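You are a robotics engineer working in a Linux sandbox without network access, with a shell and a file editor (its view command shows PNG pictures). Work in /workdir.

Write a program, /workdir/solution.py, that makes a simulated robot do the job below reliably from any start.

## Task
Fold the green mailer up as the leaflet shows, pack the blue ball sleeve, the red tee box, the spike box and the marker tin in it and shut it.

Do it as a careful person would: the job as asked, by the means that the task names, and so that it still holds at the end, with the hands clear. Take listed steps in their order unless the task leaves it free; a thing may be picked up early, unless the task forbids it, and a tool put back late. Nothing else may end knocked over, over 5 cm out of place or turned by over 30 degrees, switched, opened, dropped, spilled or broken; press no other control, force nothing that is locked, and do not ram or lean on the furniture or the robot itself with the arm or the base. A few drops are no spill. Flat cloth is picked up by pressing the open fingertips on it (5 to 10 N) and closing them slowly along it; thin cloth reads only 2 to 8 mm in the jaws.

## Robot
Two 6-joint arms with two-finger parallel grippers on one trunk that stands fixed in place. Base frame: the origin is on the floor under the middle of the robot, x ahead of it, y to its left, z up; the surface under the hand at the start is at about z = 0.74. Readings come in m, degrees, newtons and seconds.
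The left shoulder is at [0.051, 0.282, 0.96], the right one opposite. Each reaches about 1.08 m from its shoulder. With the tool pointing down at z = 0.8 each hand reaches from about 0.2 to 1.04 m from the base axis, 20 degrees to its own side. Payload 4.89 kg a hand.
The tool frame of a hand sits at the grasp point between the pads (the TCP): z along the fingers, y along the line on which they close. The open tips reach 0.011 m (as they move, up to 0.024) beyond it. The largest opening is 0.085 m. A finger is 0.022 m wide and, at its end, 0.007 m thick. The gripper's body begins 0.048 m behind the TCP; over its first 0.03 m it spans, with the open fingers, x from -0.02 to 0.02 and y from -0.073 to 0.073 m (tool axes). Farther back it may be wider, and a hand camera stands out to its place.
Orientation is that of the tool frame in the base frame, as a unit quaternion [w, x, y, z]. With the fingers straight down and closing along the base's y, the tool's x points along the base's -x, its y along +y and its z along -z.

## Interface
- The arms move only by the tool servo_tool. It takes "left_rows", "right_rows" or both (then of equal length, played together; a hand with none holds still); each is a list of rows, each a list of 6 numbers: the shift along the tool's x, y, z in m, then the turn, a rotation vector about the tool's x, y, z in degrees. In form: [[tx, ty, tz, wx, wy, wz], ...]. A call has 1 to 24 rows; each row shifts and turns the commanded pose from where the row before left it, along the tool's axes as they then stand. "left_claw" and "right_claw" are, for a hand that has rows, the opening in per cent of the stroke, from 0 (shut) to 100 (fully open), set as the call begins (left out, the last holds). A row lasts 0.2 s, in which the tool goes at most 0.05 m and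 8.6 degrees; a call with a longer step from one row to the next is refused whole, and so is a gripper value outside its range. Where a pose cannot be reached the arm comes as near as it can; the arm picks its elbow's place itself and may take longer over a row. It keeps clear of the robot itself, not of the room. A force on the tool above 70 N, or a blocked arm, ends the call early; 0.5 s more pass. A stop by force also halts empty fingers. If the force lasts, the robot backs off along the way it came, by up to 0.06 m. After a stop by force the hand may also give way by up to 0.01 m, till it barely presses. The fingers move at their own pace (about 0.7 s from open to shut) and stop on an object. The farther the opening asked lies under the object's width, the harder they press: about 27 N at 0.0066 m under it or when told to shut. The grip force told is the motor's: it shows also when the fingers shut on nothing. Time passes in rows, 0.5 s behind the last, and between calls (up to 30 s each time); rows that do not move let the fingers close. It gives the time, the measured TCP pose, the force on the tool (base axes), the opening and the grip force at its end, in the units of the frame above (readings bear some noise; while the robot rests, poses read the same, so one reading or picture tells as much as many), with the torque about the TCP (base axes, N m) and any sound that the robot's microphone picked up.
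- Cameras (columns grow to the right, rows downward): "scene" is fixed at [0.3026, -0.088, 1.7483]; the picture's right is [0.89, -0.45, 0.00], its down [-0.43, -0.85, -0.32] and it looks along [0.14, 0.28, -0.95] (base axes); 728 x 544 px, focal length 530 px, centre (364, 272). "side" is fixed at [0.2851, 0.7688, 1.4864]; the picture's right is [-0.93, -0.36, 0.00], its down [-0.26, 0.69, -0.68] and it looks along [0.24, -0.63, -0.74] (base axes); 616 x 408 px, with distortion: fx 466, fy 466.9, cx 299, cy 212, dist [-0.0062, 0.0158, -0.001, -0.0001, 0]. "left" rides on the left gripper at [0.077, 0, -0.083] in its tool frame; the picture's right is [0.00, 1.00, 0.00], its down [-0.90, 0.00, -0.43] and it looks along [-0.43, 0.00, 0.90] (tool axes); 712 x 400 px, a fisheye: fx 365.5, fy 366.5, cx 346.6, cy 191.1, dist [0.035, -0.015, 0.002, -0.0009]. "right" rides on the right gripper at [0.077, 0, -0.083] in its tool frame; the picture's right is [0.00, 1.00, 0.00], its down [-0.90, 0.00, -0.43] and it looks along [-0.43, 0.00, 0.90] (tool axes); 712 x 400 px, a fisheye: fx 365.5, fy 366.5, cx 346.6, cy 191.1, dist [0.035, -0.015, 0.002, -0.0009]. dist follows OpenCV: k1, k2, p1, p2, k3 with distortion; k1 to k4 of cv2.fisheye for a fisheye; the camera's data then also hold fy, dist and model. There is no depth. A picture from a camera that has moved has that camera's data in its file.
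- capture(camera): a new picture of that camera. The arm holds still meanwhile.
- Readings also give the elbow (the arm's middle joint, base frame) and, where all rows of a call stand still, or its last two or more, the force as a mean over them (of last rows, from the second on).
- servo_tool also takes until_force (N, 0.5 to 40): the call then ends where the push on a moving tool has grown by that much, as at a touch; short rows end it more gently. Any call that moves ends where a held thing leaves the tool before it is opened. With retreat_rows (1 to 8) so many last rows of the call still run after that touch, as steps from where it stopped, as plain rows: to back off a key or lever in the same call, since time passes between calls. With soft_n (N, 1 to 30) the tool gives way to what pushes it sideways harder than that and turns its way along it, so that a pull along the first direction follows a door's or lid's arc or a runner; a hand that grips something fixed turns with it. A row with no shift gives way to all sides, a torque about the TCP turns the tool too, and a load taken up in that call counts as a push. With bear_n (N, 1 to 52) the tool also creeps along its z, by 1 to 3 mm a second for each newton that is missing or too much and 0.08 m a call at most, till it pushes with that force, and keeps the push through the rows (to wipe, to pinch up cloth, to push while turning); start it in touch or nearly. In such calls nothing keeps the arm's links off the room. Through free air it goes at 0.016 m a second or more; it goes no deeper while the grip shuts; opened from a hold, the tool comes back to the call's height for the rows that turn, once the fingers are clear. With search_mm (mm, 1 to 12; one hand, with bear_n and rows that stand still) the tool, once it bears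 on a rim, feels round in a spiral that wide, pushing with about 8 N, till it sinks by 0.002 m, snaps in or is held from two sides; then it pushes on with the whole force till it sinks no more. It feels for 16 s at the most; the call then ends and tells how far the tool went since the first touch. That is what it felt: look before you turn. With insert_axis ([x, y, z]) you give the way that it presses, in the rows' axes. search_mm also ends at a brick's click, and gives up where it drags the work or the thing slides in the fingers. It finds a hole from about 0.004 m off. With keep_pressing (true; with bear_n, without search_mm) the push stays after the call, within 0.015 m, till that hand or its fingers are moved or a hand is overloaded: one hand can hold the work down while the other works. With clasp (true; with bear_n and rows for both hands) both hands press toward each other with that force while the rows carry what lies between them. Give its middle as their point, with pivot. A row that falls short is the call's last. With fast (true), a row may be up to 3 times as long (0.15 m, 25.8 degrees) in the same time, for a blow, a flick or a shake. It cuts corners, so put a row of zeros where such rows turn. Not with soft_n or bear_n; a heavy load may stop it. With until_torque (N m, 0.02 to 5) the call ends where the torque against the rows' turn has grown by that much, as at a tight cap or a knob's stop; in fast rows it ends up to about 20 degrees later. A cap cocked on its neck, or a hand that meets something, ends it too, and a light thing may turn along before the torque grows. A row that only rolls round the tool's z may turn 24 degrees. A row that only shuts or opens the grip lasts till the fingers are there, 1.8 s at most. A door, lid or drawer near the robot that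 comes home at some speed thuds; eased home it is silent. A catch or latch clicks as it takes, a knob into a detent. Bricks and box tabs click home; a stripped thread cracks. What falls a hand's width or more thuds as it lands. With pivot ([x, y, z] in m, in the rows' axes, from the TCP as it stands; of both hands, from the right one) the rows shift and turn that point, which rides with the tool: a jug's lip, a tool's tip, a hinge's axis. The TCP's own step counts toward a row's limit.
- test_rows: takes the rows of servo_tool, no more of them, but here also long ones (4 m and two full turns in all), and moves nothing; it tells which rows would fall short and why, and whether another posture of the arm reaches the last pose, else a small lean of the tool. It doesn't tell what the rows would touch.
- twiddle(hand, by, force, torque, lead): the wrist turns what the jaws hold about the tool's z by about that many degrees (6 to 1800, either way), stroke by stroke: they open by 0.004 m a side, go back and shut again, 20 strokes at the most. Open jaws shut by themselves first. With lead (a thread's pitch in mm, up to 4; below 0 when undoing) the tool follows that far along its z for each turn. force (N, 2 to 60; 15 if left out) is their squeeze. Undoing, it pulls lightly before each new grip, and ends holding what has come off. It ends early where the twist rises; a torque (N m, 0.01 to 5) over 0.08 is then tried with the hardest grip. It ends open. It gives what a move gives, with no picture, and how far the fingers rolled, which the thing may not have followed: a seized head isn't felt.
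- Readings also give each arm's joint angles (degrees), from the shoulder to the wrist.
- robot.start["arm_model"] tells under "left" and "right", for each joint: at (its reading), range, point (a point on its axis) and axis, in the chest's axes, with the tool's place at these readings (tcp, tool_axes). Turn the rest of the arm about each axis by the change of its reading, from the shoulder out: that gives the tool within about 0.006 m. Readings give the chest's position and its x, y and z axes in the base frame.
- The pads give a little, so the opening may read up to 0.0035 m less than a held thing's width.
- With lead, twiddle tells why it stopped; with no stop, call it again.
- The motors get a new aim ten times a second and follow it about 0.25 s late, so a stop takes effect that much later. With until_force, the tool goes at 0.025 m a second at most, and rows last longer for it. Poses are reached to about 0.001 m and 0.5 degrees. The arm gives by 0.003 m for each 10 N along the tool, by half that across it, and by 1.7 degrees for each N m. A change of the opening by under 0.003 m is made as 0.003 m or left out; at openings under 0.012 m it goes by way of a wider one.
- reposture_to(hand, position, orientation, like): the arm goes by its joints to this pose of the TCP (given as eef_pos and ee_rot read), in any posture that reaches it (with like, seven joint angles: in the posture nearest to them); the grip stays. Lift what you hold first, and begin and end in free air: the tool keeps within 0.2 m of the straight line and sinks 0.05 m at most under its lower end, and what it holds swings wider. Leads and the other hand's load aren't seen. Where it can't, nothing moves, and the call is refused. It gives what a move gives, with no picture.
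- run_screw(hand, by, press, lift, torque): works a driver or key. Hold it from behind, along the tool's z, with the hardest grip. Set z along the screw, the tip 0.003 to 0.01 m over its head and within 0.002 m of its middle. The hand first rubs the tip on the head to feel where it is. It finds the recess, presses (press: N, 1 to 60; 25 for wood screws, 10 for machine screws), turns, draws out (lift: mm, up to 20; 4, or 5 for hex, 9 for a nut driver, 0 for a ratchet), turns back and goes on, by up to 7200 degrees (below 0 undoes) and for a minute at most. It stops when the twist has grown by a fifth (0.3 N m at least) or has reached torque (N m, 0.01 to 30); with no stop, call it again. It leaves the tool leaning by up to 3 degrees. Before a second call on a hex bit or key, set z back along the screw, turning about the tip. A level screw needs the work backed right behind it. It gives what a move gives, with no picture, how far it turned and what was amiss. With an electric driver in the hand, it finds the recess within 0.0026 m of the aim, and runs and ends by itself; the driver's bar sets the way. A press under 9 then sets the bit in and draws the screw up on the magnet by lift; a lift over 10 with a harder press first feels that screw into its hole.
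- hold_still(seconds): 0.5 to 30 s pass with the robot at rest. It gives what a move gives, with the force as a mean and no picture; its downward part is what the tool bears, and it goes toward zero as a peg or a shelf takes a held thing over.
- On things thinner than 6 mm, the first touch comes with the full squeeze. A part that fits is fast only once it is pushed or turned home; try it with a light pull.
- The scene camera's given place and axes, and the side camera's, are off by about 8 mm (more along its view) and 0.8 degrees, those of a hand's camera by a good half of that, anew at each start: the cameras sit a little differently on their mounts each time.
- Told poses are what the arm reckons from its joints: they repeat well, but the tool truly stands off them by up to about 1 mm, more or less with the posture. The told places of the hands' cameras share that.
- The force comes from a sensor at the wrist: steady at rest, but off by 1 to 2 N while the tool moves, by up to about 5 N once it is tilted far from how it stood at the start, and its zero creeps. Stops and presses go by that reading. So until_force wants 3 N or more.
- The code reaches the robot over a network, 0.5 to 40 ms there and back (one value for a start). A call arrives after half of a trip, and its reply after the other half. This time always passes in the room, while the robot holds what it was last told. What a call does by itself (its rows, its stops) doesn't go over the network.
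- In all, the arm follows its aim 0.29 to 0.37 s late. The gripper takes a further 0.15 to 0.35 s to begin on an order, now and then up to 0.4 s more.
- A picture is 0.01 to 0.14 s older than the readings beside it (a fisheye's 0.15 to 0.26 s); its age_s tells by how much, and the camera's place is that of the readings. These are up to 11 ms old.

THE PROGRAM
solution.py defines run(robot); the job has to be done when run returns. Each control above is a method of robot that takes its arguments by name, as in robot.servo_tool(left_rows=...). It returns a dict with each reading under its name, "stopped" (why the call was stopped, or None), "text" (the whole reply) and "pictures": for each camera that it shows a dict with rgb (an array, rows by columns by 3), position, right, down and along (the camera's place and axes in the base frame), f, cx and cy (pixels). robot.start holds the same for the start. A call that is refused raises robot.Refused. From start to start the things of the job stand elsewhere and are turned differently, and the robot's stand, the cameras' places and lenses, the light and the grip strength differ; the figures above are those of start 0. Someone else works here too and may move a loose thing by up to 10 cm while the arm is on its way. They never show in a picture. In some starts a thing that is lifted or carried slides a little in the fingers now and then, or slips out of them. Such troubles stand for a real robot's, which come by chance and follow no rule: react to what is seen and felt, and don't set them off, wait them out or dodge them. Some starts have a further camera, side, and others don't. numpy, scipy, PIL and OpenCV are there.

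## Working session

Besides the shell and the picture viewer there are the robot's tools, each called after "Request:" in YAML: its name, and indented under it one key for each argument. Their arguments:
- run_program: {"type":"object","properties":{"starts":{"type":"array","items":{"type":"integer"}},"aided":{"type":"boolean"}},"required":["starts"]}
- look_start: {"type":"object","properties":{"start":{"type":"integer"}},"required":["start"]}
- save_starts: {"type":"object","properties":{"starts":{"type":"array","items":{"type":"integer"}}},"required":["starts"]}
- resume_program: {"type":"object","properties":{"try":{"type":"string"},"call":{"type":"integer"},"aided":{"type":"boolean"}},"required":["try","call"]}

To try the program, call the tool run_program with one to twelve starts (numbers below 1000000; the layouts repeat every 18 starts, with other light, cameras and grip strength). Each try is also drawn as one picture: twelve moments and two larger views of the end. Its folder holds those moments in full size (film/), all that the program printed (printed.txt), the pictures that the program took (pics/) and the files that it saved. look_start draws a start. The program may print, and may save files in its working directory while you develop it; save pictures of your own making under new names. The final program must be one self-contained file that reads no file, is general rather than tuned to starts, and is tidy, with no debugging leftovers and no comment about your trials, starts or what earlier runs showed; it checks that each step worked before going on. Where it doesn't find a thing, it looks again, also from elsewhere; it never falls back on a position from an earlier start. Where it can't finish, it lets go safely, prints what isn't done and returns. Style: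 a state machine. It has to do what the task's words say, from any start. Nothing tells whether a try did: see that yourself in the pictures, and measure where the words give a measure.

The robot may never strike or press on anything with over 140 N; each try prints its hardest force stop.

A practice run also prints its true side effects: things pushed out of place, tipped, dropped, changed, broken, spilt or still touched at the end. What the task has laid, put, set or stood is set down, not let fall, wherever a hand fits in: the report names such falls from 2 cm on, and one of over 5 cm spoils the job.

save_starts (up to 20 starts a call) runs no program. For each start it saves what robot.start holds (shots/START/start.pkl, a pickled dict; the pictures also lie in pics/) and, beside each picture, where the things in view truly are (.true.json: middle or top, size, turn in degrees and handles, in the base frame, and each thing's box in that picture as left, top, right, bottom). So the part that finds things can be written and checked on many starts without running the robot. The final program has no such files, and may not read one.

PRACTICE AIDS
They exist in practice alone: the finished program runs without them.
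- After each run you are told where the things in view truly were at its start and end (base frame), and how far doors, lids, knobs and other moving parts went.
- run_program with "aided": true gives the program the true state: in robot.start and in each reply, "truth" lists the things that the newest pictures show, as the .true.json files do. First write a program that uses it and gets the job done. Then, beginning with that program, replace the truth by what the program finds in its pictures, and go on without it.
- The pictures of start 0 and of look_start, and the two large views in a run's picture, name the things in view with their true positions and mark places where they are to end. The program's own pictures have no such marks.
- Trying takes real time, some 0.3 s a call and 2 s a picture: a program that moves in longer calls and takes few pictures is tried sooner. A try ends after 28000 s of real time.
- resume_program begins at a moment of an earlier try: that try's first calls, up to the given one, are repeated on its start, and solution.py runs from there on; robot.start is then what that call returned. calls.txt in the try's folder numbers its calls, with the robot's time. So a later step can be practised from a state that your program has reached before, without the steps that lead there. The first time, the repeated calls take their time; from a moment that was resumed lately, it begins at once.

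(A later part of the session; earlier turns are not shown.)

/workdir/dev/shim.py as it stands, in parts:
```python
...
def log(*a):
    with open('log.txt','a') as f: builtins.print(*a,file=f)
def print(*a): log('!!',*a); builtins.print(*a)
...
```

```bash
cd /workdir; awk '/^===== raise the front/{n++} n==1' runs/061_start116/log.txt | head -24 | cut -c1-170; grep -B14 '^===== raise the front' runs/061_start116/log.txt | cut -c1-170| head -14;  echo; awk '/^===== raise the front/{n++} n==1' runs/061_start118/log.txt | head -26 | cut -c1-170
```

```text
===== raise the front wall #126 t172
#127 t178 raise_front L(30.3 -30.5 37.8) F(0.6 -5.3 1.8) w0.0 fr=136 Rou=0 | 1 1 1 y-1 t0 (r17)
#128 t179 raise_front L(30.4 -27.0 34.7) F(0.0 0.5 -0.3) w0.0 fr=140 Lfrea=-10 Rfrea=-10 | 0 7 1 y-3 t0 (r6) stopped in row 2 (right hand): the force on the tool passed i
!! raise the front wall: stopped in row 2 (right hand): the force on the tool passed its limit at 70 N (the readings are from after the stop); the commanded pose is now t
===== RECOVER raise the front wall
#129 t180 as_far_as_possible L(30.6 -27.4 79.8) F(-0.1 0.3 -0.3) w0.0 fr=72 Lfrea=-1 Rfrea=-1 | -1 13 1 y-6 t0 (r3)
#130 t182 as_far_as_possible L(30.1 -26.2 279.7) F(0.3 0.5 -0.4) w0.0 | -1 13 1 y-6 t0 (r3)
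#131 t184 as_far_as_possible L(204.7 -26.0 280.1) F(-0.2 0.8 0.3) w0.0 | -1 13 1 y-6 t0 (r3)
#132 t188 as_far_as_possible L(205.0 -15.7 180.7) F(0.2 1.1 -1.1) w84.7 | -1 13 1 y-6 t0 (r3)
#133 t189 as_far_as_possible R(54.9 25.3 46.1) F(-0.5 -0.5 0.4) w0.0 | -0 20 30 y-6 t30
#134 t191 as_far_as_possible R(55.5 22.4 280.1) F(-0.4 -0.4 0.7) w0.0 | -0 20 30 y-6 t30
#135 t192 as_far_as_possible R(204.4 22.3 279.3) F(-0.6 -0.3 0.8) w0.0 | -0 20 30 y-6 t30
#136 t194 as_far_as_possible R(204.5 -17.1 177.5) F(-0.1 -0.3 0.1) w85.1 | -0 20 30 y-6 t30
#137 t195 as_far_as_possible L(205.2 -15.9 180.7) F(-0.3 1.0 -0.4) w84.7 | -0 20 30 y-6 t30
#138 t196 as_far_as_possible R(204.7 -16.9 177.6) F(0.1 -0.3 0.2) w85.1 | -0 20 30 y-6 t30
   LOOK v12 err (-0.7 -8.7 -0.1) seen 0.55
===== raise the back wall #142 t197
END t197
#109 t148 grip L(24.8 6.3 139.1) F(-1.0 -0.9 1.2) w3.2 ba=68 fr=2 | 0 39 54 y-0 t69 (r21)
#111 t153 crease_back L(25.1 -36.5 99.2) F(-1.0 2.4 1.6) w2.8 ba=34 fr=55 | -0 12 33 y-0 t34 (r21)
#112 t155 crease_back R(129.9 75.5 125.7) F(-0.5 -0.4 0.8) w0.0 | -1 11 33 y-0 t33
#113 t156 crease_back L(24.9 -55.6 36.1) F(0.3 0.3 3.9) w2.8 ba=30 fr=89 | -0 2 1 y1 t0
#114 t158 hold R(29.9 19.0 101.3) F(-0.5 -0.4 1.1) w0.0 | -1 1 1 y1 t0 (l6)
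#115 t160 press R(29.7 19.1 15.4) F(-0.6 -0.5 1.0) w0.0 | -1 1 1 y1 t0 (l3)
#116 t161 press R(30.0 19.0 8.8) F(0.6 -0.8 7.6) w0.0 | -1 1 1 y1 t0
#117 t162 press R(29.9 19.1 8.6) F(2.9 -0.4 15.3) w0.0 | -1 1 1 y1 t0 (l3)
#118 t163 press R(29.9 19.1 8.6) F(2.7 -0.7 15.2) w0.0 | -1 1 1 y1 t0 (l3)
#119 t164 press R(29.9 19.1 8.5) F(3.1 -0.5 17.4) w0.0 | -1 1 1 y1 t0 (l3)
#120 t167 release L(24.5 -56.1 41.3) F(0.4 0.1 -0.2) w64.8 fr=61 | -1 1 1 y1 t0 (r18)
#121 t169 leave L(25.4 -77.9 111.8) F(0.1 0.1 -0.5) w64.8 fr=51 | -1 1 1 y1 t0 (r17)
#122 t171 leave L(205.7 -14.5 178.8) F(-0.4 0.3 -1.2) w85.1 | -1 1 1 y1 t0 (r18)
   LOOK v11 err (-1.4 -0.3 0.1) seen 0.96

===== raise the front wall #63 t88
#64 t94 raise_front L(29.5 -30.2 38.9) F(-1.0 -4.2 2.0) w0.0 fr=135 | -2 2 1 y-2 t0 (r18)
#65 t95 raise_front L(30.4 -26.2 38.0) F(-1.0 -1.1 4.5) w0.0 | -2 7 1 y-4 t0 (r6) stopped in row 2 (right hand): the force on the tool passed its limit at 70 N (the readi
!! raise the front wall: stopped in row 2 (right hand): the force on the tool passed its limit at 70 N (the readings are from after the stop); the commanded pose is now t
===== RECOVER raise the front wall
#66 t96 as_far_as_possible L(30.0 -27.1 80.7) F(-0.5 0.5 -0.2) w0.0 fr=72 | -4 11 1 y-6 t0 (r5)
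#67 t98 as_far_as_possible L(29.4 -26.3 281.3) F(-0.2 0.8 0.4) w0.0 | -4 11 1 y-6 t0 (r5)
#68 t99 as_far_as_possible L(205.7 -25.8 281.0) F(-0.5 0.7 0.2) w0.0 | -4 11 1 y-6 t0 (r6)
#69 t103 as_far_as_possible L(204.4 -14.9 179.0) F(0.6 1.4 0.9) w85.3 | -4 11 1 y-6 t0 (r5)
#70 t104 as_far_as_possible R(53.8 24.0 46.0) F(-0.8 -1.8 2.4) w0.0 | -4 11 3 y-6 t1
#71 t106 as_far_as_possible R(54.2 23.4 280.7) F(-0.7 -1.2 2.1) w0.0 | -4 11 2 y-6 t0
#72 t108 as_far_as_possible R(203.8 23.3 280.2) F(-0.4 -1.6 2.3) w0.0 | -4 11 2 y-6 t0
#73 t110 as_far_as_possible R(204.2 -16.0 179.7) F(-1.1 -0.8 1.9) w85.3 | -4 11 2 y-6 t0
#74 t111 as_far_as_possible L(204.7 -15.4 179.3) F(0.2 1.4 0.4) w85.3 | -4 11 2 y-6 t0
#75 t112 as_far_as_possible R(204.2 -16.0 179.6) F(-1.0 -1.1 1.8) w85.3 | -4 11 2 y-6 t0
   LOOK v8 err (0.7 0.4 0.1) seen 0.96
===== raise the back wall #79 t112
#80 t114 hold R(195.1 -1.0 99.7) F(-0.8 -0.4 1.4) w85.3 | -1 -1 2 y0 t0
#81 t116 press R(194.6 -0.7 9.3) F(-0.4 -0.1 1.1) w85.3 | -1 -1 2 y0 t0
#82 t117 press R(194.5 -0.4 4.5) F(2.0 -2.6 16.3) w85.5 | -1 -1 2 y0 t0
#83 t118 press R(194.5 -0.4 4.4) F(3.7 -4.6 23.6) w85.5 | -1 -1 2 y0 t0
#84 t121 scoop L(10.0 242.4 74.9) F(-1.3 0.9 0.3) w64.4 ba=26 | -1 -1 2 y0 t0 (r23)
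#85 t123 scoop L(9.5 48.3 208.8) F(-1.5 2.0 -0.2) w64.4 ba=77 li=8 tu=3 | -1 -1 2 y0 t0 (r23)
#86 t125 grip L(9.6 60.7 208.5) F(0.4 2.3 1.7) w2.8 ba=84 tu=-1 | -1 -1 2 y0 t0 (r24)
#87 t127 raise_back L(9.8 -90.3 141.6) F(1.5 3.7 2.3) w3.2 tu=-38 | -1 -1 2 y0 t0 (r23)
#88 t129 raise_back R(64.9 32.7 42.2) F(-0.3 -0.4 1.5) w0.0 ba=137 fr=70 Rbaea=-4 | -0 -2 1 y0 t0 (l4)
```

```bash
cd /workdir; for s in 108 109 110 111 112 113 115 117 118; do echo == $s; awk '/^===== raise the front/{n++} n==1' runs/061_start$s/log.txt | sed -n 2,4p | cut -c1-130; done; awk '/^===== raise the front/{n++} n==2' runs/061_start118/log.txt | head -30 | cut -c1-150
```

```text
== 108
#97 t134 raise_front L(29.7 -30.5 39.6) F(1.6 -3.7 3.1) w0.0 fr=135 Rou=0 | 0 2 1 y-0 t0 (r18)
#98 t136 raise_front L(29.2 -20.3 31.3) F(-0.6 -10.0 17.1) w0.0 fr=146 Lfrea=-22 Rfrea=-22 | -0 5 1 y-1 t0 (r17)
#99 t138 raise_front R(195.6 0.3 101.4) F(-0.6 0.0 0.1) w85.2 Lfrea=-26 Rfrea=-26 | 0 6 1 y-5 t0 (l11)
== 109
#65 t95 raise_front L(29.6 -31.3 40.6) F(-1.1 -8.0 4.2) w0.0 fr=133 Rou=0 | 0 1 1 y-1 t0 (r17)
#66 t96 raise_front L(29.5 -20.4 31.7) F(-1.1 -8.7 16.6) w0.0 fr=145 Lfrea=-21 Rfrea=-21 | -1 4 1 y-2 t0 (r18)
#67 t98 raise_front R(194.9 -0.5 101.6) F(-0.2 0.3 -0.1) w85.1 fr=148 Lfrea=-28 Rfrea=-28 | -1 4 1 y-2 t0 (l12)
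== 110
#123 t171 raise_front L(30.1 -30.1 39.4) F(0.0 -5.2 2.5) w0.0 fr=134 | -0 2 1 y-0 t0 (r15)
#124 t172 raise_front L(30.0 -19.6 30.8) F(0.1 -8.9 15.5) w0.0 fr=146 Lfrea=-23 Rfrea=-23 | -2 6 1 y-2 t0 (r15)
#125 t175 raise_front R(194.8 0.2 101.6) F(0.7 0.1 0.0) w85.2 Lfrea=-25 Rfrea=-25 | -1 7 1 y-7 t0 (l10)
== 111
#63 t90 raise_front L(29.4 -30.5 39.5) F(1.2 -5.3 1.4) w0.0 fr=135 | 0 -0 1 y-0 t0 (r16)
#64 t91 raise_front L(29.6 -21.1 31.2) F(-0.7 -10.4 16.1) w0.0 fr=146 Lfrea=-24 Rfrea=-24 | -1 2 1 y-1 t0 (r14)
#65 t93 raise_front R(194.9 -0.0 101.2) F(0.2 -0.7 1.6) w85.1 Lfrea=-26 Rfrea=-26 | -0 7 1 y-3 t0 (l8)
== 112
#89 t109 raise_front L(30.4 -30.2 39.2) F(-0.1 -4.9 2.3) w0.0 fr=135 | -2 1 1 y-1 t0 (r15)
#90 t110 raise_front L(29.9 -20.0 30.8) F(-0.2 -9.6 18.5) w0.0 fr=146 Lfrea=-22 Rfrea=-22 | -2 4 1 y-2 t0 (r14)
#91 t112 raise_front R(195.0 -0.9 101.3) F(-0.6 0.4 0.0) w85.2 fr=149 Lfrea=-29 Rfrea=-29 | -2 5 1 y-2 t0 (l14)
== 113
#53 t78 raise_front L(30.0 -30.2 38.7) F(-0.1 -5.1 2.5) w0.0 fr=135 Rou=0 | -1 1 1 y-1 t0 (r16)
#54 t79 raise_front L(30.1 -19.6 30.6) F(-0.9 -7.8 17.3) w0.0 fr=146 Lfrea=-24 Rfrea=-24 | -0 5 1 y-2 t0 (r16)
#55 t81 raise_front R(195.7 -0.2 100.2) F(-0.1 -0.7 -0.6) w85.1 Lfrea=-28 Rfrea=-28 | -1 7 1 y-5 t0 (l11)
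== 115
#63 t89 raise_front L(29.9 -28.9 40.0) F(-0.4 -4.2 2.7) w0.0 fr=135 | -1 2 1 y-2 t0 (r15)
#64 t90 raise_front L(29.9 -19.3 31.3) F(0.1 -8.6 16.6) w0.0 fr=146 Lfrea=-23 Rfrea=-23 | -1 4 1 y-2 t0 (r14)
#65 t92 raise_front R(195.1 0.4 101.4) F(-0.7 0.1 0.8) w85.2 fr=149 Lfrea=-28 Rfrea=-28 | -2 5 1 y-2 t0 (l12)
== 117
#93 t132 raise_front L(31.3 -30.0 40.0) F(0.3 -3.1 1.8) w0.0 fr=134 | -3 2 1 y-2 t0 (r15)
#94 t134 raise_front L(31.6 -20.6 32.4) F(-2.5 -6.5 14.8) w0.0 fr=144 Lfrea=-18 Rfrea=-18 | -4 5 1 y-3 t0 (r15)
#95 t135 raise_front R(194.5 1.4 102.0) F(-0.4 -0.1 0.2) w85.3 fr=146 Lfrea=-23 Rfrea=-23 | -4 6 1 y-3 t0 (l11)
== 118
#64 t94 raise_front L(29.5 -30.2 38.9) F(-1.0 -4.2 2.0) w0.0 fr=135 | -2 2 1 y-2 t0 (r18)
#65 t95 raise_front L(30.4 -26.2 38.0) F(-1.0 -1.1 4.5) w0.0 | -2 7 1 y-4 t0 (r6) stopped in row 2 (right hand): the force on the 
!! raise the front wall: stopped in row 2 (right hand): the force on the tool passed its limit at 70 N (the readings are from afte
===== raise the front wall #123 t207
#124 t209 hold R(29.9 16.8 100.2) F(-0.1 -1.1 1.7) w0.0 | -1 0 1 y0 t0
#125 t211 press R(29.5 17.4 13.9) F(-0.9 -1.6 2.2) w0.0 ba=72 | -1 0 8 y0 t7
#126 t212 press R(29.6 17.4 8.2) F(0.8 -2.4 10.1) w0.0 ba=63 li=-8 | -1 0 1 y0 t0
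#127 t213 press R(29.6 17.4 8.0) F(2.0 -4.0 16.1) w0.0 | -1 0 1 y0 t0
#128 t214 press R(29.6 17.4 8.0) F(2.4 -4.3 18.3) w0.0 | -1 0 1 y0 t0
#129 t220 raise_front L(30.8 -33.6 39.3) F(2.1 -9.3 6.0) w0.0 ba=67 fr=92 | -4 29 1 y-14 t0 (r16)
#130 t220 raise_front L(31.2 -22.9 25.8) F(4.0 -10.6 7.6) w0.0 | -3 40 1 y-19 t0 (r18)
#131 t223 raise_front R(194.5 -1.1 99.9) F(-0.9 -0.8 0.5) w85.3 | 1 43 1 y-20 t0 (l5)
   LOOK v12 err (0.2 0.7 -0.0) seen 0.81 fr=134/92 Lbaea=109/90 Lfrea=-6/92 Rfrea=-45/-0
!! raise the front wall: the mailer has been moved
===== RECOVER raise the front wall
#136 t226 as_far_as_possible L(7.6 -70.3 68.2) F(-1.1 0.5 0.3) w0.0 fr=73 Rbaea=-9 | 0 4 13 y0 t11
#137 t228 as_far_as_possible L(7.7 -69.2 280.6) F(-0.2 0.5 0.0) w0.0 ba=71 fr=70 | -0 4 1 y0 t0
#138 t229 as_far_as_possible L(205.2 -69.3 280.1) F(-0.9 0.5 0.6) w0.0 | -0 4 1 y0 t0
#139 t233 as_far_as_possible L(204.7 -14.3 178.5) F(-0.1 1.2 1.2) w84.8 | -0 4 1 y0 t0
#140 t234 as_far_as_possible R(204.8 27.0 145.0) F(-0.6 -0.5 0.6) w85.3 | -0 4 1 y0 t0
#141 t234 as_far_as_possible R(204.9 26.8 149.2) F(-0.5 -0.6 0.0) w85.3 | -0 4 1 y0 t0
#142 t235 as_far_as_possible R(204.9 26.8 149.1) F(-0.4 -0.5 -0.2) w85.3 | -0 4 1 y0 t0
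#143 t237 as_far_as_possible R(205.0 -16.1 179.8) F(-0.8 -0.2 1.3) w85.3 | -0 4 1 y0 t0
#144 t238 as_far_as_possible L(204.9 -14.6 178.2) F(-0.2 0.9 1.2) w84.8 | -0 4 1 y0 t0
#145 t238 as_far_as_possible R(205.3 -16.2 180.1) F(-1.3 -0.6 1.7) w85.3 | -0 4 1 y0 t0
   LOOK v13 err (0.2 0.8 0.0) seen 0.79 Lbaea=111/90 Lfrea=-0/92 Rfrea=-46/-0
===== place the tray #149 t239
#150 t243 leave L(205.0 -18.9 178.2) F(-0.4 0.9 1.0) w84.8 R(205.2 -20.5 180.1) F(-1.2 -0.7 1.5) w85.3 | -1 -1 1 y0 t0
#151 t244 leave L(204.6 -15.0 178.1) F(-0.2 1.0 0.9) w84.8 R(205.1 -16.3 180.4) F(-0.9 -0.9 0.9) w85.3 | -1 -1 1 y0 t0
#152 t246 slide L(24.1 -57.2 38.3) F(-0.7 0.5 0.8) w50.0 | -1 -1 1 y0 t0
#153 t249 grip L(24.7 -57.0 36.1) F(-1.0 -0.9 4.8) w2.8 fr=90 | -1 -1 1 y0 t0
   CARRY to 615 224 -101 far -1
#154 t251 carry L(24.9 -57.1 35.9) F(0.0 0.2 4.8) w3.2 R(204.6 -16.1 180.4) F(-0.7 -1.5 1.1) w85.3 | -1 -1 1 y0 t0
```

```bash
cd /workdir; awk '/^===== lift the left/{n++} n>=1' runs/061_start112/log.txt | grep -v "as_far\|nick" | head -66 | cut -c1-140
```

```text
===== lift the left wall #258 t395
#259 t399 grip_wall R(96.6 0.5 34.7) F(-0.2 0.4 0.8) w31.9 | -1 -1 1 y-0 t0
#260 t401 grip R(96.6 0.5 33.8) F(0.1 0.2 0.5) w9.6 | -1 -1 2 y-0 t0
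#261 t402 lift_wall L(261.2 1.1 123.2) F(0.8 0.2 -0.2) w85.2 | -1 -1 2 y-0 t0
   LOOK v25 err (0.0 -0.7 -0.4) seen 0.78 tu=9/2 Lbaea=105/90 Rbaea=102/90 Rfrea=99/90
#275 t420 lift_wall L(264.6 0.4 109.5) F(0.4 -0.0 0.5) w0.0 | 0 0 2 y0 t0
   LOOK v26 err (4.4 0.8 -0.0) seen 0.64 tu=10/2 Lbaea=105/90 Lin=13/18 Rbaea=102/90 Rfrea=99/90
===== crease the left wall #279 t421
#280 t423 crease_wall L(264.3 -7.5 29.6) F(0.5 -0.6 0.7) w0.0 | -5 -1 2 y0 t0
#281 t426 crease_wall L(177.3 -7.7 82.4) F(2.7 0.3 0.7) w0.0 Lou=28 Lri=14 Lin=54 | -4 -1 2 y0 t0
#282 t430 crease_wall L(66.8 -8.2 95.4) F(1.1 0.1 2.1) w0.0 Lin=56 | -4 -1 2 y0 t0
#283 t432 crease_wall L(191.4 -7.4 90.4) F(0.0 -0.1 0.0) w0.0 Lou=46 Lri=1 Lin=29 | -4 -1 2 y0 t0
#284 t436 crease_wall L(92.4 -7.5 72.7) F(-0.2 -0.7 11.2) w0.0 Lou=90 Lri=25 Lin=84 | -4 -1 2 y0 t0
#285 t437 crease_wall L(92.6 -7.5 71.8) F(-0.3 -1.0 15.7) w0.0 Lri=37 Lin=75 | -4 -1 2 y0 t0
#286 t438 crease_wall L(92.6 -7.2 67.4) F(0.1 0.5 11.2) w0.0 Lou=86 Lri=80 Lin=48 | -4 -1 2 y0 t0
#288 t442 crease_wall L(178.8 -7.5 76.4) F(0.5 0.3 -0.2) w0.0 Lou=50 Lri=44 Lin=42 | -4 -1 1 y0 t0
#289 t443 crease_wall L(198.8 -8.2 130.6) F(0.8 0.4 -0.1) w0.0 | -4 -1 2 y0 t0
   LOOK v27 err (4.4 1.5 -0.0) seen 0.92 tu=10/2 Lbaea=105/91 Lri=35/44 Lin=55/42 Rbaea=102/90 Rfrea=99/90
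===== latch the left wall #293 t444
#294 t450 latch_wall L(147.2 0.5 74.2) F(1.9 1.8 -1.1) w64.8 | -4 -2 1 y-0 t0
#295 t453 latch_wall L(79.7 0.2 50.6) F(6.0 1.2 -1.7) w65.3 Lou=90 Lri=47 Lin=44 | -4 -1 2 y-0 t0 (r4)
#296 t454 latch_wall L(80.5 0.4 42.6) F(6.7 0.3 -0.6) w53.6 Lri=58 Lin=55 | -4 -1 2 y-0 t0 (r5)
#297 t456 latch_wall L(82.7 0.4 36.2) F(2.9 0.4 -0.1) w43.9 Lri=67 Lin=62 | -2 -2 2 y-0 t0 stopped in row 2 (left hand): the held thing left
#298 t457 latch_wall R(94.0 -1.0 34.3) F(3.8 1.0 -0.1) w9.6 | -4 -1 2 y-0 t0 (l5)
#299 t458 latch_wall L(83.0 0.1 37.3) F(6.2 -0.1 -0.3) w44.9 | -3 -2 2 y-0 t0 (r5)
#300 t459 latch_wall L(85.6 0.2 31.2) F(2.4 -0.0 0.4) w37.9 Lri=72 Lin=69 | -3 -2 2 y-0 t0 stopped in row 2 (left hand): the held thing left
#301 t460 latch_wall R(94.1 -0.9 34.3) F(2.0 0.5 -0.6) w9.6 | -3 -2 2 y-0 t0 (l3)
#302 t461 latch_wall L(85.1 0.1 30.5) F(4.8 -0.6 4.0) w38.4 | -2 -2 2 y-0 t0 (r3)
#303 t462 latch_wall L(88.1 0.3 25.0) F(3.2 0.2 0.5) w31.9 Lri=77 Lin=75 | -2 -2 2 y-0 t0 stopped in row 1 (left hand): the held thing left 
#304 t463 latch_wall R(94.6 -0.9 34.1) F(2.8 0.6 0.6) w9.6 | -3 -2 2 y-0 t0 (l4)
#305 t464 latch_wall L(88.1 0.3 25.2) F(4.8 -1.3 2.5) w32.4 | -2 -2 2 y-0 t0 (r4)
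#306 t466 latch_wall L(91.2 0.8 22.1) F(5.9 -1.0 4.8) w25.2 Lri=81 Lin=80 | -2 -2 2 y-0 t0 (r5)
#307 t467 latch_wall L(94.4 0.7 21.6) F(4.3 -0.4 6.8) w19.2 Lri=79 Lin=89 | -2 -2 2 y-0 t0 (r5)
#308 t468 latch_wall L(96.5 0.6 21.5) F(2.7 -0.8 8.5) w16.1 Lfrea=91 Lri=73 Lin=99 | -2 -2 2 y-0 t0 (r4)
#309 t469 latch_wall L(98.4 0.6 21.4) F(3.5 0.3 4.8) w12.0 Lri=69 Lin=108 | -2 -2 2 y-0 t0 (r4)
#310 t470 latch_wall L(98.9 0.6 21.3) F(6.0 -0.5 4.4) w9.6 Lin=111 | -2 -2 2 y-0 t0 (r6)
#311 t472 release L(97.5 -0.1 19.6) F(3.2 -0.0 2.8) w16.3 Lin=103 | -4 -1 2 y-0 t0
#312 t473 latch_wall L(97.3 -0.4 89.5) F(0.0 0.2 0.3) w15.6 Lri=45 Lin=60 Rri=83 Rin=98 | -4 -2 2 y-0 t0
#313 t474 press L(96.9 -0.6 74.6) F(1.2 0.6 0.7) w0.0 Lri=49 Lin=66 | -4 -1 2 y-0 t0
#314 t476 press L(97.0 -0.2 69.8) F(-1.4 -2.5 16.5) w0.0 Lin=69 | -4 -1 2 y-0 t0
#315 t476 leave L(97.4 -0.4 109.2) F(1.0 -0.2 -0.6) w0.0 Lri=45 Lin=60 | -4 -1 2 y-0 t0
#316 t480 leave L(205.5 -15.7 179.5) F(1.6 0.7 -0.6) w85.2 | -4 -1 2 y-0 t0
   LOOK v28 err (5.0 0.6 -0.5) seen 0.84 Lbaea=105/90 Lou=48/90 Lri=18/45 Lin=90/60 Rbaea=102/90 Rfrea=99/90
!! latch the left wall: it did not hold
===== RECOVER latch the left wall
#322 t484 release R(92.6 1.1 35.7) F(-0.4 0.4 0.1) w31.2 | -5 -0 1 y0 t0
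   LOOK v29 err (1.0 1.9 -0.3) seen 0.84 Lbaea=106/90 Lri=35/45 Lin=65/60 Rbaea=102/90 Rfrea=99/90
===== place the tray #332 t493
===== latch the left wall #332 t493
#333 t500 grip_wall R(96.4 -0.0 35.8) F(-0.4 0.1 0.8) w31.9 | -1 -2 1 y0 t0
#334 t502 grip R(96.3 -0.1 34.9) F(-0.2 0.7 1.2) w9.6 | -2 -2 1 y0 t0
#335 t506 latch_wall L(147.3 -0.0 74.8) F(2.2 1.6 -1.3) w64.0 | -1 -2 2 y0 t0
#336 t508 latch_wall L(79.1 -0.3 51.2) F(4.0 1.0 -1.3) w64.3 Lou=87 | -0 -1 2 y0 t0
#337 t509 latch_wall L(80.0 0.0 42.8) F(2.8 0.5 -0.5) w52.8 Lri=50 Lin=65 | -0 -1 2 y0 t0
#338 t510 latch_wall L(82.1 0.3 36.7) F(2.5 0.3 -0.4) w44.9 Lri=56 Lin=73 | -0 -1 2 y0 t0
#339 t512 latch_wall L(83.9 0.2 29.9) F(2.1 0.5 0.3) w38.4 Lri=62 Lin=81 | -0 -1 2 y0 t0
#340 t513 latch_wall L(86.9 -0.1 23.8) F(2.5 0.6 0.1) w31.6 Lri=66 Lin=88 | -0 -1 2 y0 t0
#341 t514 latch_wall L(90.1 0.4 20.7) F(2.7 -0.1 1.3) w24.0 Lou=89 Lin=95 | -0 -1 2 y0 t0
#342 t516 latch_wall L(93.9 -0.1 19.3) F(2.6 0.4 1.4) w16.8 Lri=71 Lin=101 | -0 -1 2 y0 t0
#343 t516 latch_wall L(95.5 -0.2 19.4) F(1.3 0.0 1.1) w13.9 Lin=104 | -0 -1 1 y0 t0
#344 t518 latch_wall L(96.9 -0.0 19.5) F(1.4 0.0 0.7) w10.8 Lin=109 | -0 -1 1 y0 t0
#345 t520 latch_wall L(97.4 0.0 19.5) F(0.6 -0.6 3.4) w9.2 | -0 -1 1 y0 t0
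#346 t522 release L(97.2 0.0 18.9) F(0.3 -0.4 0.4) w15.6 | -1 -2 2 y0 t0
#347 t523 latch_wall L(97.4 0.0 90.3) F(1.0 -0.0 0.5) w15.6 | -1 -2 2 y0 t0
#348 t524 press L(96.8 -0.3 73.9) F(0.7 -0.2 0.7) w0.0 | -1 -2 2 y0 t0
#349 t525 press L(97.0 0.2 69.9) F(-1.7 -3.4 16.1) w0.0 Lou=87 Lri=84 Lin=54 | -1 -2 2 y0 t0
```

```bash
cd /workdir; cat > dev/walls.py <<'EOF'
import sys,re,glob
for d in sorted(glob.glob('/workdir/runs/%s_start*'%sys.argv[1])):
    cur={}; st=''; out=[]
    for l in open(d+'/log.txt'):
        if l.startswith('====='):
            if out: print(d[-3:],' '.join(out))
            st=l[6:]; out=[st.split(' #')[0].replace(' the','').replace(' wall','')] if re.match('(lift|crease|latch) the (left|right)',st) else []
            h='L' if 'left' in st else 'R'; mx=0
        if l.startswith('#'):
            for k,v in re.findall(r' (\w+)=(-?\d+)',l): cur[k]=int(v)
        if not out: continue
        S=lambda:'%d/%d/%d'%tuple(cur.get(h+k,0) for k in('ou','ri','in'))
        if l.startswith('#'): mx=max(mx,cur.get(h+'ri',0))
        if 'LOOK' in l: out+=['[%s'%S(),'mx%d'%mx,re.search(r'err \S+ \S+ \S+',l).group(0)[4:],*[x for x in l.split() if re.match(h+'(ou|ri|in)=',x)],']']
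        if 'latch' in st:
            if re.search(r'w(9|8|10)\.\d',l) and ' latch_wall '+h in l: sq=S()+re.search(r'F\(.*?\)',l).group(0)
            if ' release ' in l: out+=['sq',sq,'rel',S()]
            if 'click' in l: out.append('click@'+l.split()[2])
        if l.startswith('!!'): out.append('FAIL')
EOF
python3 dev/walls.py 061 | sort -k2,3 -s | cut -c1-170
```

```text
108 crease left [49/49/32 mx88 (1.4 0.0 0.1) Lri=57/49 ]
109 crease left [48/45/35 mx81 (1.0 -1.4 -0.1) Lri=55/45 Lin=27/34 ]
110 crease left [49/45/37 mx82 (2.4 -2.3 -0.3) Lri=51/45 ]
111 crease left [48/47/37 mx85 (-0.1 8.2 2.1) Lri=39/47 Lin=45/37 ]
112 crease left [50/44/42 mx80 (4.4 1.5 -0.0) Lri=35/44 Lin=55/42 ]
113 crease left [49/43/48 mx72 (-0.3 -0.2 -0.0) Lri=57/43 Lin=41/48 ]
115 crease left [48/47/38 mx86 (0.2 -1.2 -0.4) Lri=67/47 Lin=20/38 ]
108 crease right [49/49/36 mx90 (0.6 0.0 0.2) Rri=58/49 ]
109 crease right [49/49/38 mx89 (1.3 -1.0 -0.0) Rri=58/49 ]
110 crease right [49/52/34 mx92 (1.4 -1.1 0.1) Rri=60/52 ]
111 crease right [48/48/34 mx87 (1.6 1.6 0.3) Rri=56/48 ]
112 crease right [48/50/35 mx90 (2.1 -1.8 -0.7) Rri=59/50 ]
113 crease right [49/50/36 mx91 (1.7 0.6 0.3) Rri=58/50 ]
115 crease right [48/48/39 mx88 (1.3 -0.1 0.1) Rri=55/48 ]
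117 crease right [49/48/34 mx87 (3.0 0.7 0.3) Rri=59/48 Rin=26/34 ]
108 latch left click@latch_wall sq 88/80/99F(2.4 -0.3 0.5) rel 88/80/99 [88/84/95 mx97 (1.6 0.5 0.1) Lri=91/85 Lin=100/95 ]
109 latch left click@latch_wall sq 89/80/100F(0.4 -1.0 2.7) rel 89/80/100 [89/82/97 mx93 (1.0 -0.4 0.2) Lri=93/84 ]
110 latch left sq 90/70/110F(2.9 0.6 4.9) rel 90/70/107 click@press [90/82/98 mx88 (1.8 -0.8 0.4) Lri=91/82 ]
111 latch left sq 90/70/110F(0.8 -0.6 3.3) rel 90/73/106 click@press [90/81/98 mx90 (1.0 0.4 -0.1) Lri=88/81 ]
112 latch left sq 90/69/111F(6.0 -0.5 4.4) rel 90/69/103 [90/45/60 mx81 (5.0 0.6 -0.5) Lou=48/90 Lri=18/45 Lin=90/60 ] FAIL
112 latch left sq 89/71/109F(0.6 -0.6 3.4) rel 89/71/109 [87/46/54 mx84 (0.5 -0.6 -0.6) Lou=48/87 Lri=65/46 Lin=80/53 ] FAIL
112 latch left sq 90/70/110F(-1.0 0.5 0.0) rel 90/70/110 [56/46/65 mx70 (-4.7 0.9 -1.4) Lri=72/46 Lin=86/65 ] FAIL
113 latch left sq 89/72/109F(1.5 1.6 -0.2) rel 89/72/109 click@press [89/81/98 mx81 (-0.0 -0.8 -0.2) Lri=93/81 ]
115 latch left sq 88/73/108F(-1.3 -1.4 5.3) rel 88/73/108 click@press [88/82/98 mx89 (0.4 -1.4 -0.7) Lri=92/84 ]
108 latch right click@latch_wall sq 90/80/100F(1.9 -0.4 -0.1) rel 90/80/100 [90/85/94 mx92 (-0.6 -0.9 -0.3) ]
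109 latch right sq 90/74/105F(-1.2 0.3 -0.7) rel 90/74/105 click@press [90/81/99 mx89 (-1.2 -0.7 -0.1) ]
110 latch right sq 88/72/107F(-2.1 -0.1 5.3) rel 88/77/102 click@press [90/84/96 mx96 (0.1 -1.4 0.0) Rin=101/95 ]
111 latch right sq 89/70/109F(2.8 -0.9 5.2) rel 89/76/103 click@press [89/87/93 mx97 (-0.4 0.9 -0.1) Rin=99/93 ]
112 latch right sq 89/70/110F(-1.3 1.3 5.0) rel 89/74/105 click@press [89/86/94 mx90 (0.9 1.1 -0.0) Rin=99/94 ]
113 latch right sq 89/71/109F(-0.8 0.8 5.3) rel 89/75/104 click@press [89/81/98 mx93 (-0.6 0.2 -0.0) Rri=88/83 ]
115 latch right sq 90/71/108F(-0.0 -1.6 3.9) rel 90/73/106 click@press [90/81/98 mx90 (0.4 -0.2 -0.1) ]
117 latch right sq 90/75/105F(-1.0 -0.7 4.8) rel 90/75/103 click@press [90/82/98 mx94 (2.2 -1.3 0.1) ]
108 lift left [0/0/0 mx0 (-1.9 -0.7 -0.3) ] [0/0/18 mx10 (1.2 0.3 -0.0) ]
109 lift left [0/0/0 mx0 (-1.5 -1.0 -0.2) ] [0/0/18 mx11 (0.2 -1.2 -0.3) ]
110 lift left [0/0/0 mx0 (0.0 -1.7 -0.1) ] [0/0/18 mx11 (0.8 -2.1 -0.2) ]
111 lift left [0/0/0 mx0 (-1.5 0.7 0.1) ] FAIL
111 lift left [0/0/0 mx0 (0.1 1.9 0.1) Lri=-7/-0 Lin=9/0 ] [0/0/17 mx11 (-0.4 4.6 1.0) Lri=-5/-0 Lin=28/17 ]
112 lift left [0/0/0 mx0 (0.0 -0.7 -0.4) ] [0/0/18 mx11 (4.4 0.8 -0.0) Lin=13/18 ]
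113 lift left [0/0/0 mx0 (-0.4 0.9 0.1) ] [0/0/16 mx11 (-0.4 0.5 0.0) ]
115 lift left [0/0/0 mx0 (-0.1 -0.4 -0.1) ] FAIL
115 lift left [0/0/0 mx0 (0.0 -0.5 -0.3) Lri=-5/1 Lin=7/1 ] [0/0/18 mx12 (0.0 -0.4 -0.1) ]
117 lift left [0/0/0 mx0 (1.5 -1.3 0.3) ] FAIL
108 lift right [0/0/0 mx0 (0.7 -0.7 0.0) ] [0/0/16 mx11 (0.5 -0.6 0.1) ]
109 lift right [0/0/0 mx0 (-0.2 -0.8 -0.0) ] FAIL
109 lift right [0/1/1 mx1 (1.0 -0.6 0.2) Rin=11/1 ] [0/0/16 mx11 (1.1 -0.5 0.2) Rin=25/16 ]
110 lift right [0/0/0 mx0 (1.5 -1.0 -0.1) ] [0/0/15 mx10 (0.5 -0.9 0.1) ]
111 lift right [0/0/0 mx0 (1.4 0.5 0.1) ] [0/0/16 mx10 (1.3 0.9 0.1) ]
112 lift right [0/0/0 mx0 (2.1 0.4 0.1) ] [0/0/14 mx10 (1.8 1.1 -0.1) ]
113 lift right [0/0/0 mx0 (1.2 0.1 0.1) ] [0/0/16 mx10 (1.5 -0.1 0.2) ]
115 lift right [0/0/0 mx0 (2.1 0.2 -0.0) ] [0/0/16 mx11 (1.1 -0.4 0.1) ]
117 lift right [0/0/0 mx0 (3.0 -0.7 -0.2) ] [0/0/16 mx11 (1.5 -0.5 -0.1) ]
```

```bash
cd /workdir; wc -l src/*.py dev/shim.py; cat src/p0*.py src/p1*.py src/p2*.py
```

```text
   92 src/p0_head.py
  111 src/p1_model.py
   63 src/p2_arms.py
  222 src/p3_vision.py
  168 src/p4_prizes.py
  133 src/p5_hands.py
  492 src/p6_steps.py
   83 src/p7_plan.py
  258 src/p8_job.py
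  118 dev/shim.py
 1740 total
"""Fold the green mailer, pack the four prizes in it and shut it.

Lengths are in mm and angles in degrees. The mailer's frame lies on the table under the middle
of its floor: u to the right, v toward the lid, z up. A hand's poses are written for the right
hand in that frame and mirrored for the left, so u always grows toward the hand's own side.
"""
import re
from contextlib import suppress
from dataclasses import dataclass, field, replace

import cv2
import numpy as np
from scipy.ndimage import distance_transform_edt, map_coordinates
from scipy.optimize import minimize
from scipy.spatial.transform import Rotation

LEFT, RIGHT = -1, 1
HAND = {LEFT: "left", RIGHT: "right"}
TABLE_Z = 740.0


class Failed(Exception):
    """A step did not work."""


class OutOfReach(Failed):
    """The arm came only as near to a pose as it could."""


# ------------------------------------------------------------------ rigid motions

def turn(axis, angle):
    axis = np.asarray(axis, float)
    return cv2.Rodrigues(axis / np.linalg.norm(axis) * np.radians(angle))[0]


def pose(rotation=np.eye(3), position=(0, 0, 0)):
    matrix = np.eye(4)
    matrix[:3, :3], matrix[:3, 3] = rotation, position
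    return matrix


def inverse(a):
    return pose(a[:3, :3].T, -a[:3, :3].T @ a[:3, 3])


def apply(a, points):
    return np.asarray(points, float) @ a[:3, :3].T + a[:3, 3]


def shifted(a, du=0.0, dv=0.0, dz=0.0):
    return pose(position=(du, dv, dz)) @ a


def hinged(axis, angle, point):
    rotation = turn(axis, angle)
    return pose(rotation, point - rotation @ point)


def on_table(x, y, yaw):
    return pose(turn((0, 0, 1), yaw), (x, y, TABLE_Z))


def turn_between(a, b):
    return Rotation.from_matrix(a[:3, :3].T @ b[:3, :3]).as_rotvec()


def blend(a, b, share):
    rotation = a[:3, :3] @ cv2.Rodrigues(turn_between(a, b) * share)[0]
    return pose(rotation, a[:3, 3] + share * (b[:3, 3] - a[:3, 3]))


def heading(angle):
    return np.array([np.cos(np.radians(angle)), np.sin(np.radians(angle))])


def wrapped(angle, period=360.0):
    return (angle + period / 2) % period - period / 2


def sweep(function, keys, steps):
    """The function's values at so many steps between each two keys, the first key left out."""
    keys = np.array(keys, float).reshape(len(keys), -1)
    return [function(*(a + (b - a) * k / steps))
            for a, b in zip(keys, keys[1:]) for k in range(1, steps + 1)]


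def lookup(table, key):
    table = np.array(table, float)
    return [np.interp(key, table[:, 0], column) for column in table.T[1:]]


# ------------------------------------------------------------------ the mailer

CARD = 3.0
HALF_WIDTH, HALF_DEPTH = 100.5, 56.5
FRONT, BACK, LID, TUCK = 65.0, 66.5, 110.0, 60.0
OUTER, RIM, INNER = 67.5, 7.0, 65.5


def rectangle(u0, u1, v0, v1):
    return [(u0, v0), (u1, v0), (u1, v1), (u0, v1)]


def make_panels():
    """name: (parent, a point of its crease, the way outward from it, outline on the flat blank)."""
    ear = [(97.5, 59.5), (149, 59.5), (149, 104), (124, 118.5), (97.5, 120.5)]
    wing = [(90, 125), (104, 129), (118, 138), (132, 152), (146, 173), (146, 205), (90, 226)]
    tuck = [(84.5, 233), (84.5, 275), (79, 287), (67, 292)]
    panels = {
        "floor": (None, None, None, rectangle(-100.5, 100.5, -56.5, 56.5)),
        "front": ("floor", (0, -56.5), (0, -1), rectangle(-97.5, 97.5, -122, -56.5)),
        "back": ("floor", (0, 56.5), (0, 1), rectangle(-97.5, 97.5, 56.5, 123)),
        "lid": ("back", (0, 123), (0, 1), rectangle(-90, 90, 123, 233)),
        "tuck": ("lid", (0, 233), (0, 1), tuck + [(-u, v) for u, v in tuck[::-1]]),
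    }
    for side, hand in HAND.items():
        for name, parent, crease, outline in (
                ("back ear", "back", 97.5, ear),
                ("front ear", "front", 97.5, [(u, -v) for u, v in ear[::-1]]),
                ("wing", "lid", 90, wing),
                ("outer", "floor", 100.5, rectangle(100.5, 168, -57.5, 57.5)),
                ("rim", f"{hand} outer", 168, rectangle(168, 175, -56, 56)),
                ("inner", f"{hand} rim", 175, [(175, -54), (238.5, -50.5), (238.5, 50.5), (175, 54)])):
            panels[f"{hand} {name}"] = (parent, (side * crease, 0), (side, 0),
                                        [(side * u, v) for u, v in outline][::side])
    return panels


PANELS = make_panels()


def panel_frames(folds):
    """Where each panel's middle plane lies in the mailer's frame.

    The fold "tilt" raises the floor about the back crease and leaves the back wall where it is.
    """
    frames = {}
    for name, (parent, crease, outward, _) in PANELS.items():
        if parent is None:
            frames[name] = pose(position=(0, 0, CARD / 2)) @ hinged(
                (-1, 0, 0), folds.get("tilt", 0), np.array([0, HALF_DEPTH, 0]))
        else:
            angle = folds.get(name, 0) + (folds.get("tilt", 0) if name == "back" else 0)
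            frames[name] = frames[parent] @ hinged((outward[1], -outward[0], 0), angle, np.array([*crease, 0]))
    return frames


def outline_samples(outline, spacing=5.0):
    """Points along an outline, with the directions along it and out of it."""
    points, tangents = [], []
    for a, b in zip(outline, outline[1:] + outline[:1]):
        a, b = np.array([*a, 0.0]), np.array([*b, 0.0])
        length = np.linalg.norm(b - a)
        count = max(1, round(length / spacing))
        points += [a + (b - a) * (k + 0.5) / count for k in range(count)]
        tangents += [(b - a) / length] * count
    return np.array(points), np.array(tangents), np.cross(tangents, (0, 0, 1))


EDGES = {name: outline_samples(panel[3]) for name, panel in PANELS.items()}


@dataclass
class Mailer:
    x: float
    y: float
    yaw: float
    folds: dict = field(default_factory=dict)

    @property
    def frame(self):
        return on_table(self.x, self.y, self.yaw)

    def frames(self):
        frame = self.frame
        return {name: frame @ panel for name, panel in panel_frames(self.folds).items()}

    def changed(self, names, steps):
        """A copy with these of x, y, yaw and the folds changed by the steps."""
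        other = Mailer(self.x, self.y, self.yaw, dict(self.folds))
        for name, step in zip(names, steps):
            if name in ("x", "y", "yaw"):
                setattr(other, name, getattr(other, name) + step)
            else:
                other.folds[name] = other.folds.get(name, 0) + step
        return other


def along_chain(lengths, angles, distance=None, off=0.0):
    """(outward, up) from the first crease to a point of a chain of panels, and its slope there.

    The point lies `off` outside the middle plane and `distance` along the chain (default: its end).
    """
    point, slope = np.array([0, CARD / 2]), 0.0
    distance = sum(lengths) if distance is None else distance
    for index, (length, angle) in enumerate(zip(lengths, angles)):
        slope += angle
        if distance <= length or index == len(lengths) - 1:
            return point + distance * heading(slope) + off * heading(slope - 90), slope
        point, distance = point + length * heading(slope), distance - length


# ------------------------------------------------------------------ the arms' shape

UPPER_ARM, FOREARM, WRIST_OFFSET, WRIST_DROP, WRIST_TO_TCP = 425.0, 392.2, 134.0, 100.0, 242.1
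TIP_X, TIP_Y = 11.0, 7.0


def arm_shape(side, tools):
    """For tool poses in the base frame: spheres (centres, radii) that cover the arm, and its spare reach."""
    x, z, tcp = tools[..., :3, 0], tools[..., :3, 2], tools[..., :3, 3]
    shoulder = np.array([60.0, -420.0 * side, 960.0])
    wrist = tcp - WRIST_TO_TCP * z
    radius = np.linalg.norm((wrist - shoulder)[..., :2], axis=-1)
    pan = np.arctan2(wrist[..., 1] - shoulder[1], wrist[..., 0] - shoulder[0])
    pan = pan - side * np.arcsin(np.minimum(1, WRIST_OFFSET / radius))
    ahead = np.stack([np.cos(pan), np.sin(pan), 0 * pan], -1)
    across = np.cross((0, 0, 1), ahead)
    link = np.cross(z, across)
    link /= np.linalg.norm(link, axis=-1, keepdims=True)
    knuckle, inward = wrist - WRIST_DROP * link, side * across
    out, up = ((knuckle - shoulder) * ahead).sum(-1), knuckle[..., 2] - shoulder[2]
    span = np.hypot(out, up)
    bend = np.arccos(np.clip((span ** 2 - UPPER_ARM ** 2 - FOREARM ** 2) / (2 * UPPER_ARM * FOREARM), -1, 1))
    lift = np.arctan2(out, up) - np.arctan2(FOREARM * np.sin(bend), UPPER_ARM + FOREARM * np.cos(bend))
    elbow = shoulder + UPPER_ARM * (np.sin(lift)[..., None] * ahead + np.cos(lift)[..., None] * (0, 0, 1))
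    links = [(tcp - 105 * z, wrist - 25 * z, 5, 43), (wrist, knuckle - 15 * link, 3, 44),
             (knuckle, knuckle - 150 * inward, 4, 48), (knuckle - 127 * inward, elbow, 8, 48),
             (elbow - 20 * inward, elbow + 160 * inward, 4, 65), (elbow + 138 * inward, shoulder + 138 * inward, 8, 60),
             (tcp - 90 * z + 77 * x, tcp - 90 * z + 77 * x, 1, 30)]
    centres = [a + (b - a) * share for a, b, count, _ in links for share in np.linspace(0, 1, count)]
    radii = [size for _, _, count, size in links for _ in range(count)]
    roll = np.degrees(np.arctan2((tools[..., :3, 1] * link).sum(-1), -(x * link).sum(-1)))
    spare = np.minimum(np.minimum(radius - 255, 812 - span), 3 * (172 - abs(roll)))
    return np.stack(centres, -2), np.array(radii, float), spare


# Spheres (x, y, z, radius) in the tool's frame that cover a gripper at any opening.
GRIPPER = np.array([(0, y, z, 26) for y in (-50, -25, 0, 25, 50) for z in (-70, -40)]
                   + [(0, y, 0, 18) for y in (-36, -12, 12, 36)], float)
# Fewer spheres that also cover the shut fingertips, the camera and the wrist.
HAND_SPHERES = np.array([(0, 0, 14, 13), (0, 30, -30, 24), (0, -30, -30, 24), (0, 45, -60, 28), (0, -45, -60, 28),
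                         (77, 0, -90, 30), (0, 0, -110, 45), (0, 0, -170, 45), (0, 0, -240, 55)], float)


def tip_reach(opening):
    """How far the fingertips stand beyond the TCP."""
    return np.sqrt(57.15 ** 2 - (opening / 2 - 5.4) ** 2) - 32.9


def attitude(camera=0.0, lean=0.0, toward=0.0):
    """Fingers down with the camera on the side `camera`; then the wrist leans toward `toward`."""
    return turn((*heading(toward + 90), 0), lean) @ turn((0, 0, 1), camera) @ np.diag([1.0, -1, -1])


def tip_at(point, rotation, opening=0.0, at=(0, 0)):
    """The tool pose that puts the place `at` (tool x, y) of the fingertips' plane on the point."""
    return pose(rotation, np.array(point, float) - rotation @ (*at, tip_reach(opening)))


def tip_support(rotation, normal, opening=0.0):
    """How far the middle of the fingertips stands off a plane that their corner touches."""
    return abs(rotation[:, 0] @ normal) * TIP_X + abs(rotation[:, 1] @ normal) * (opening / 2 + TIP_Y)
```

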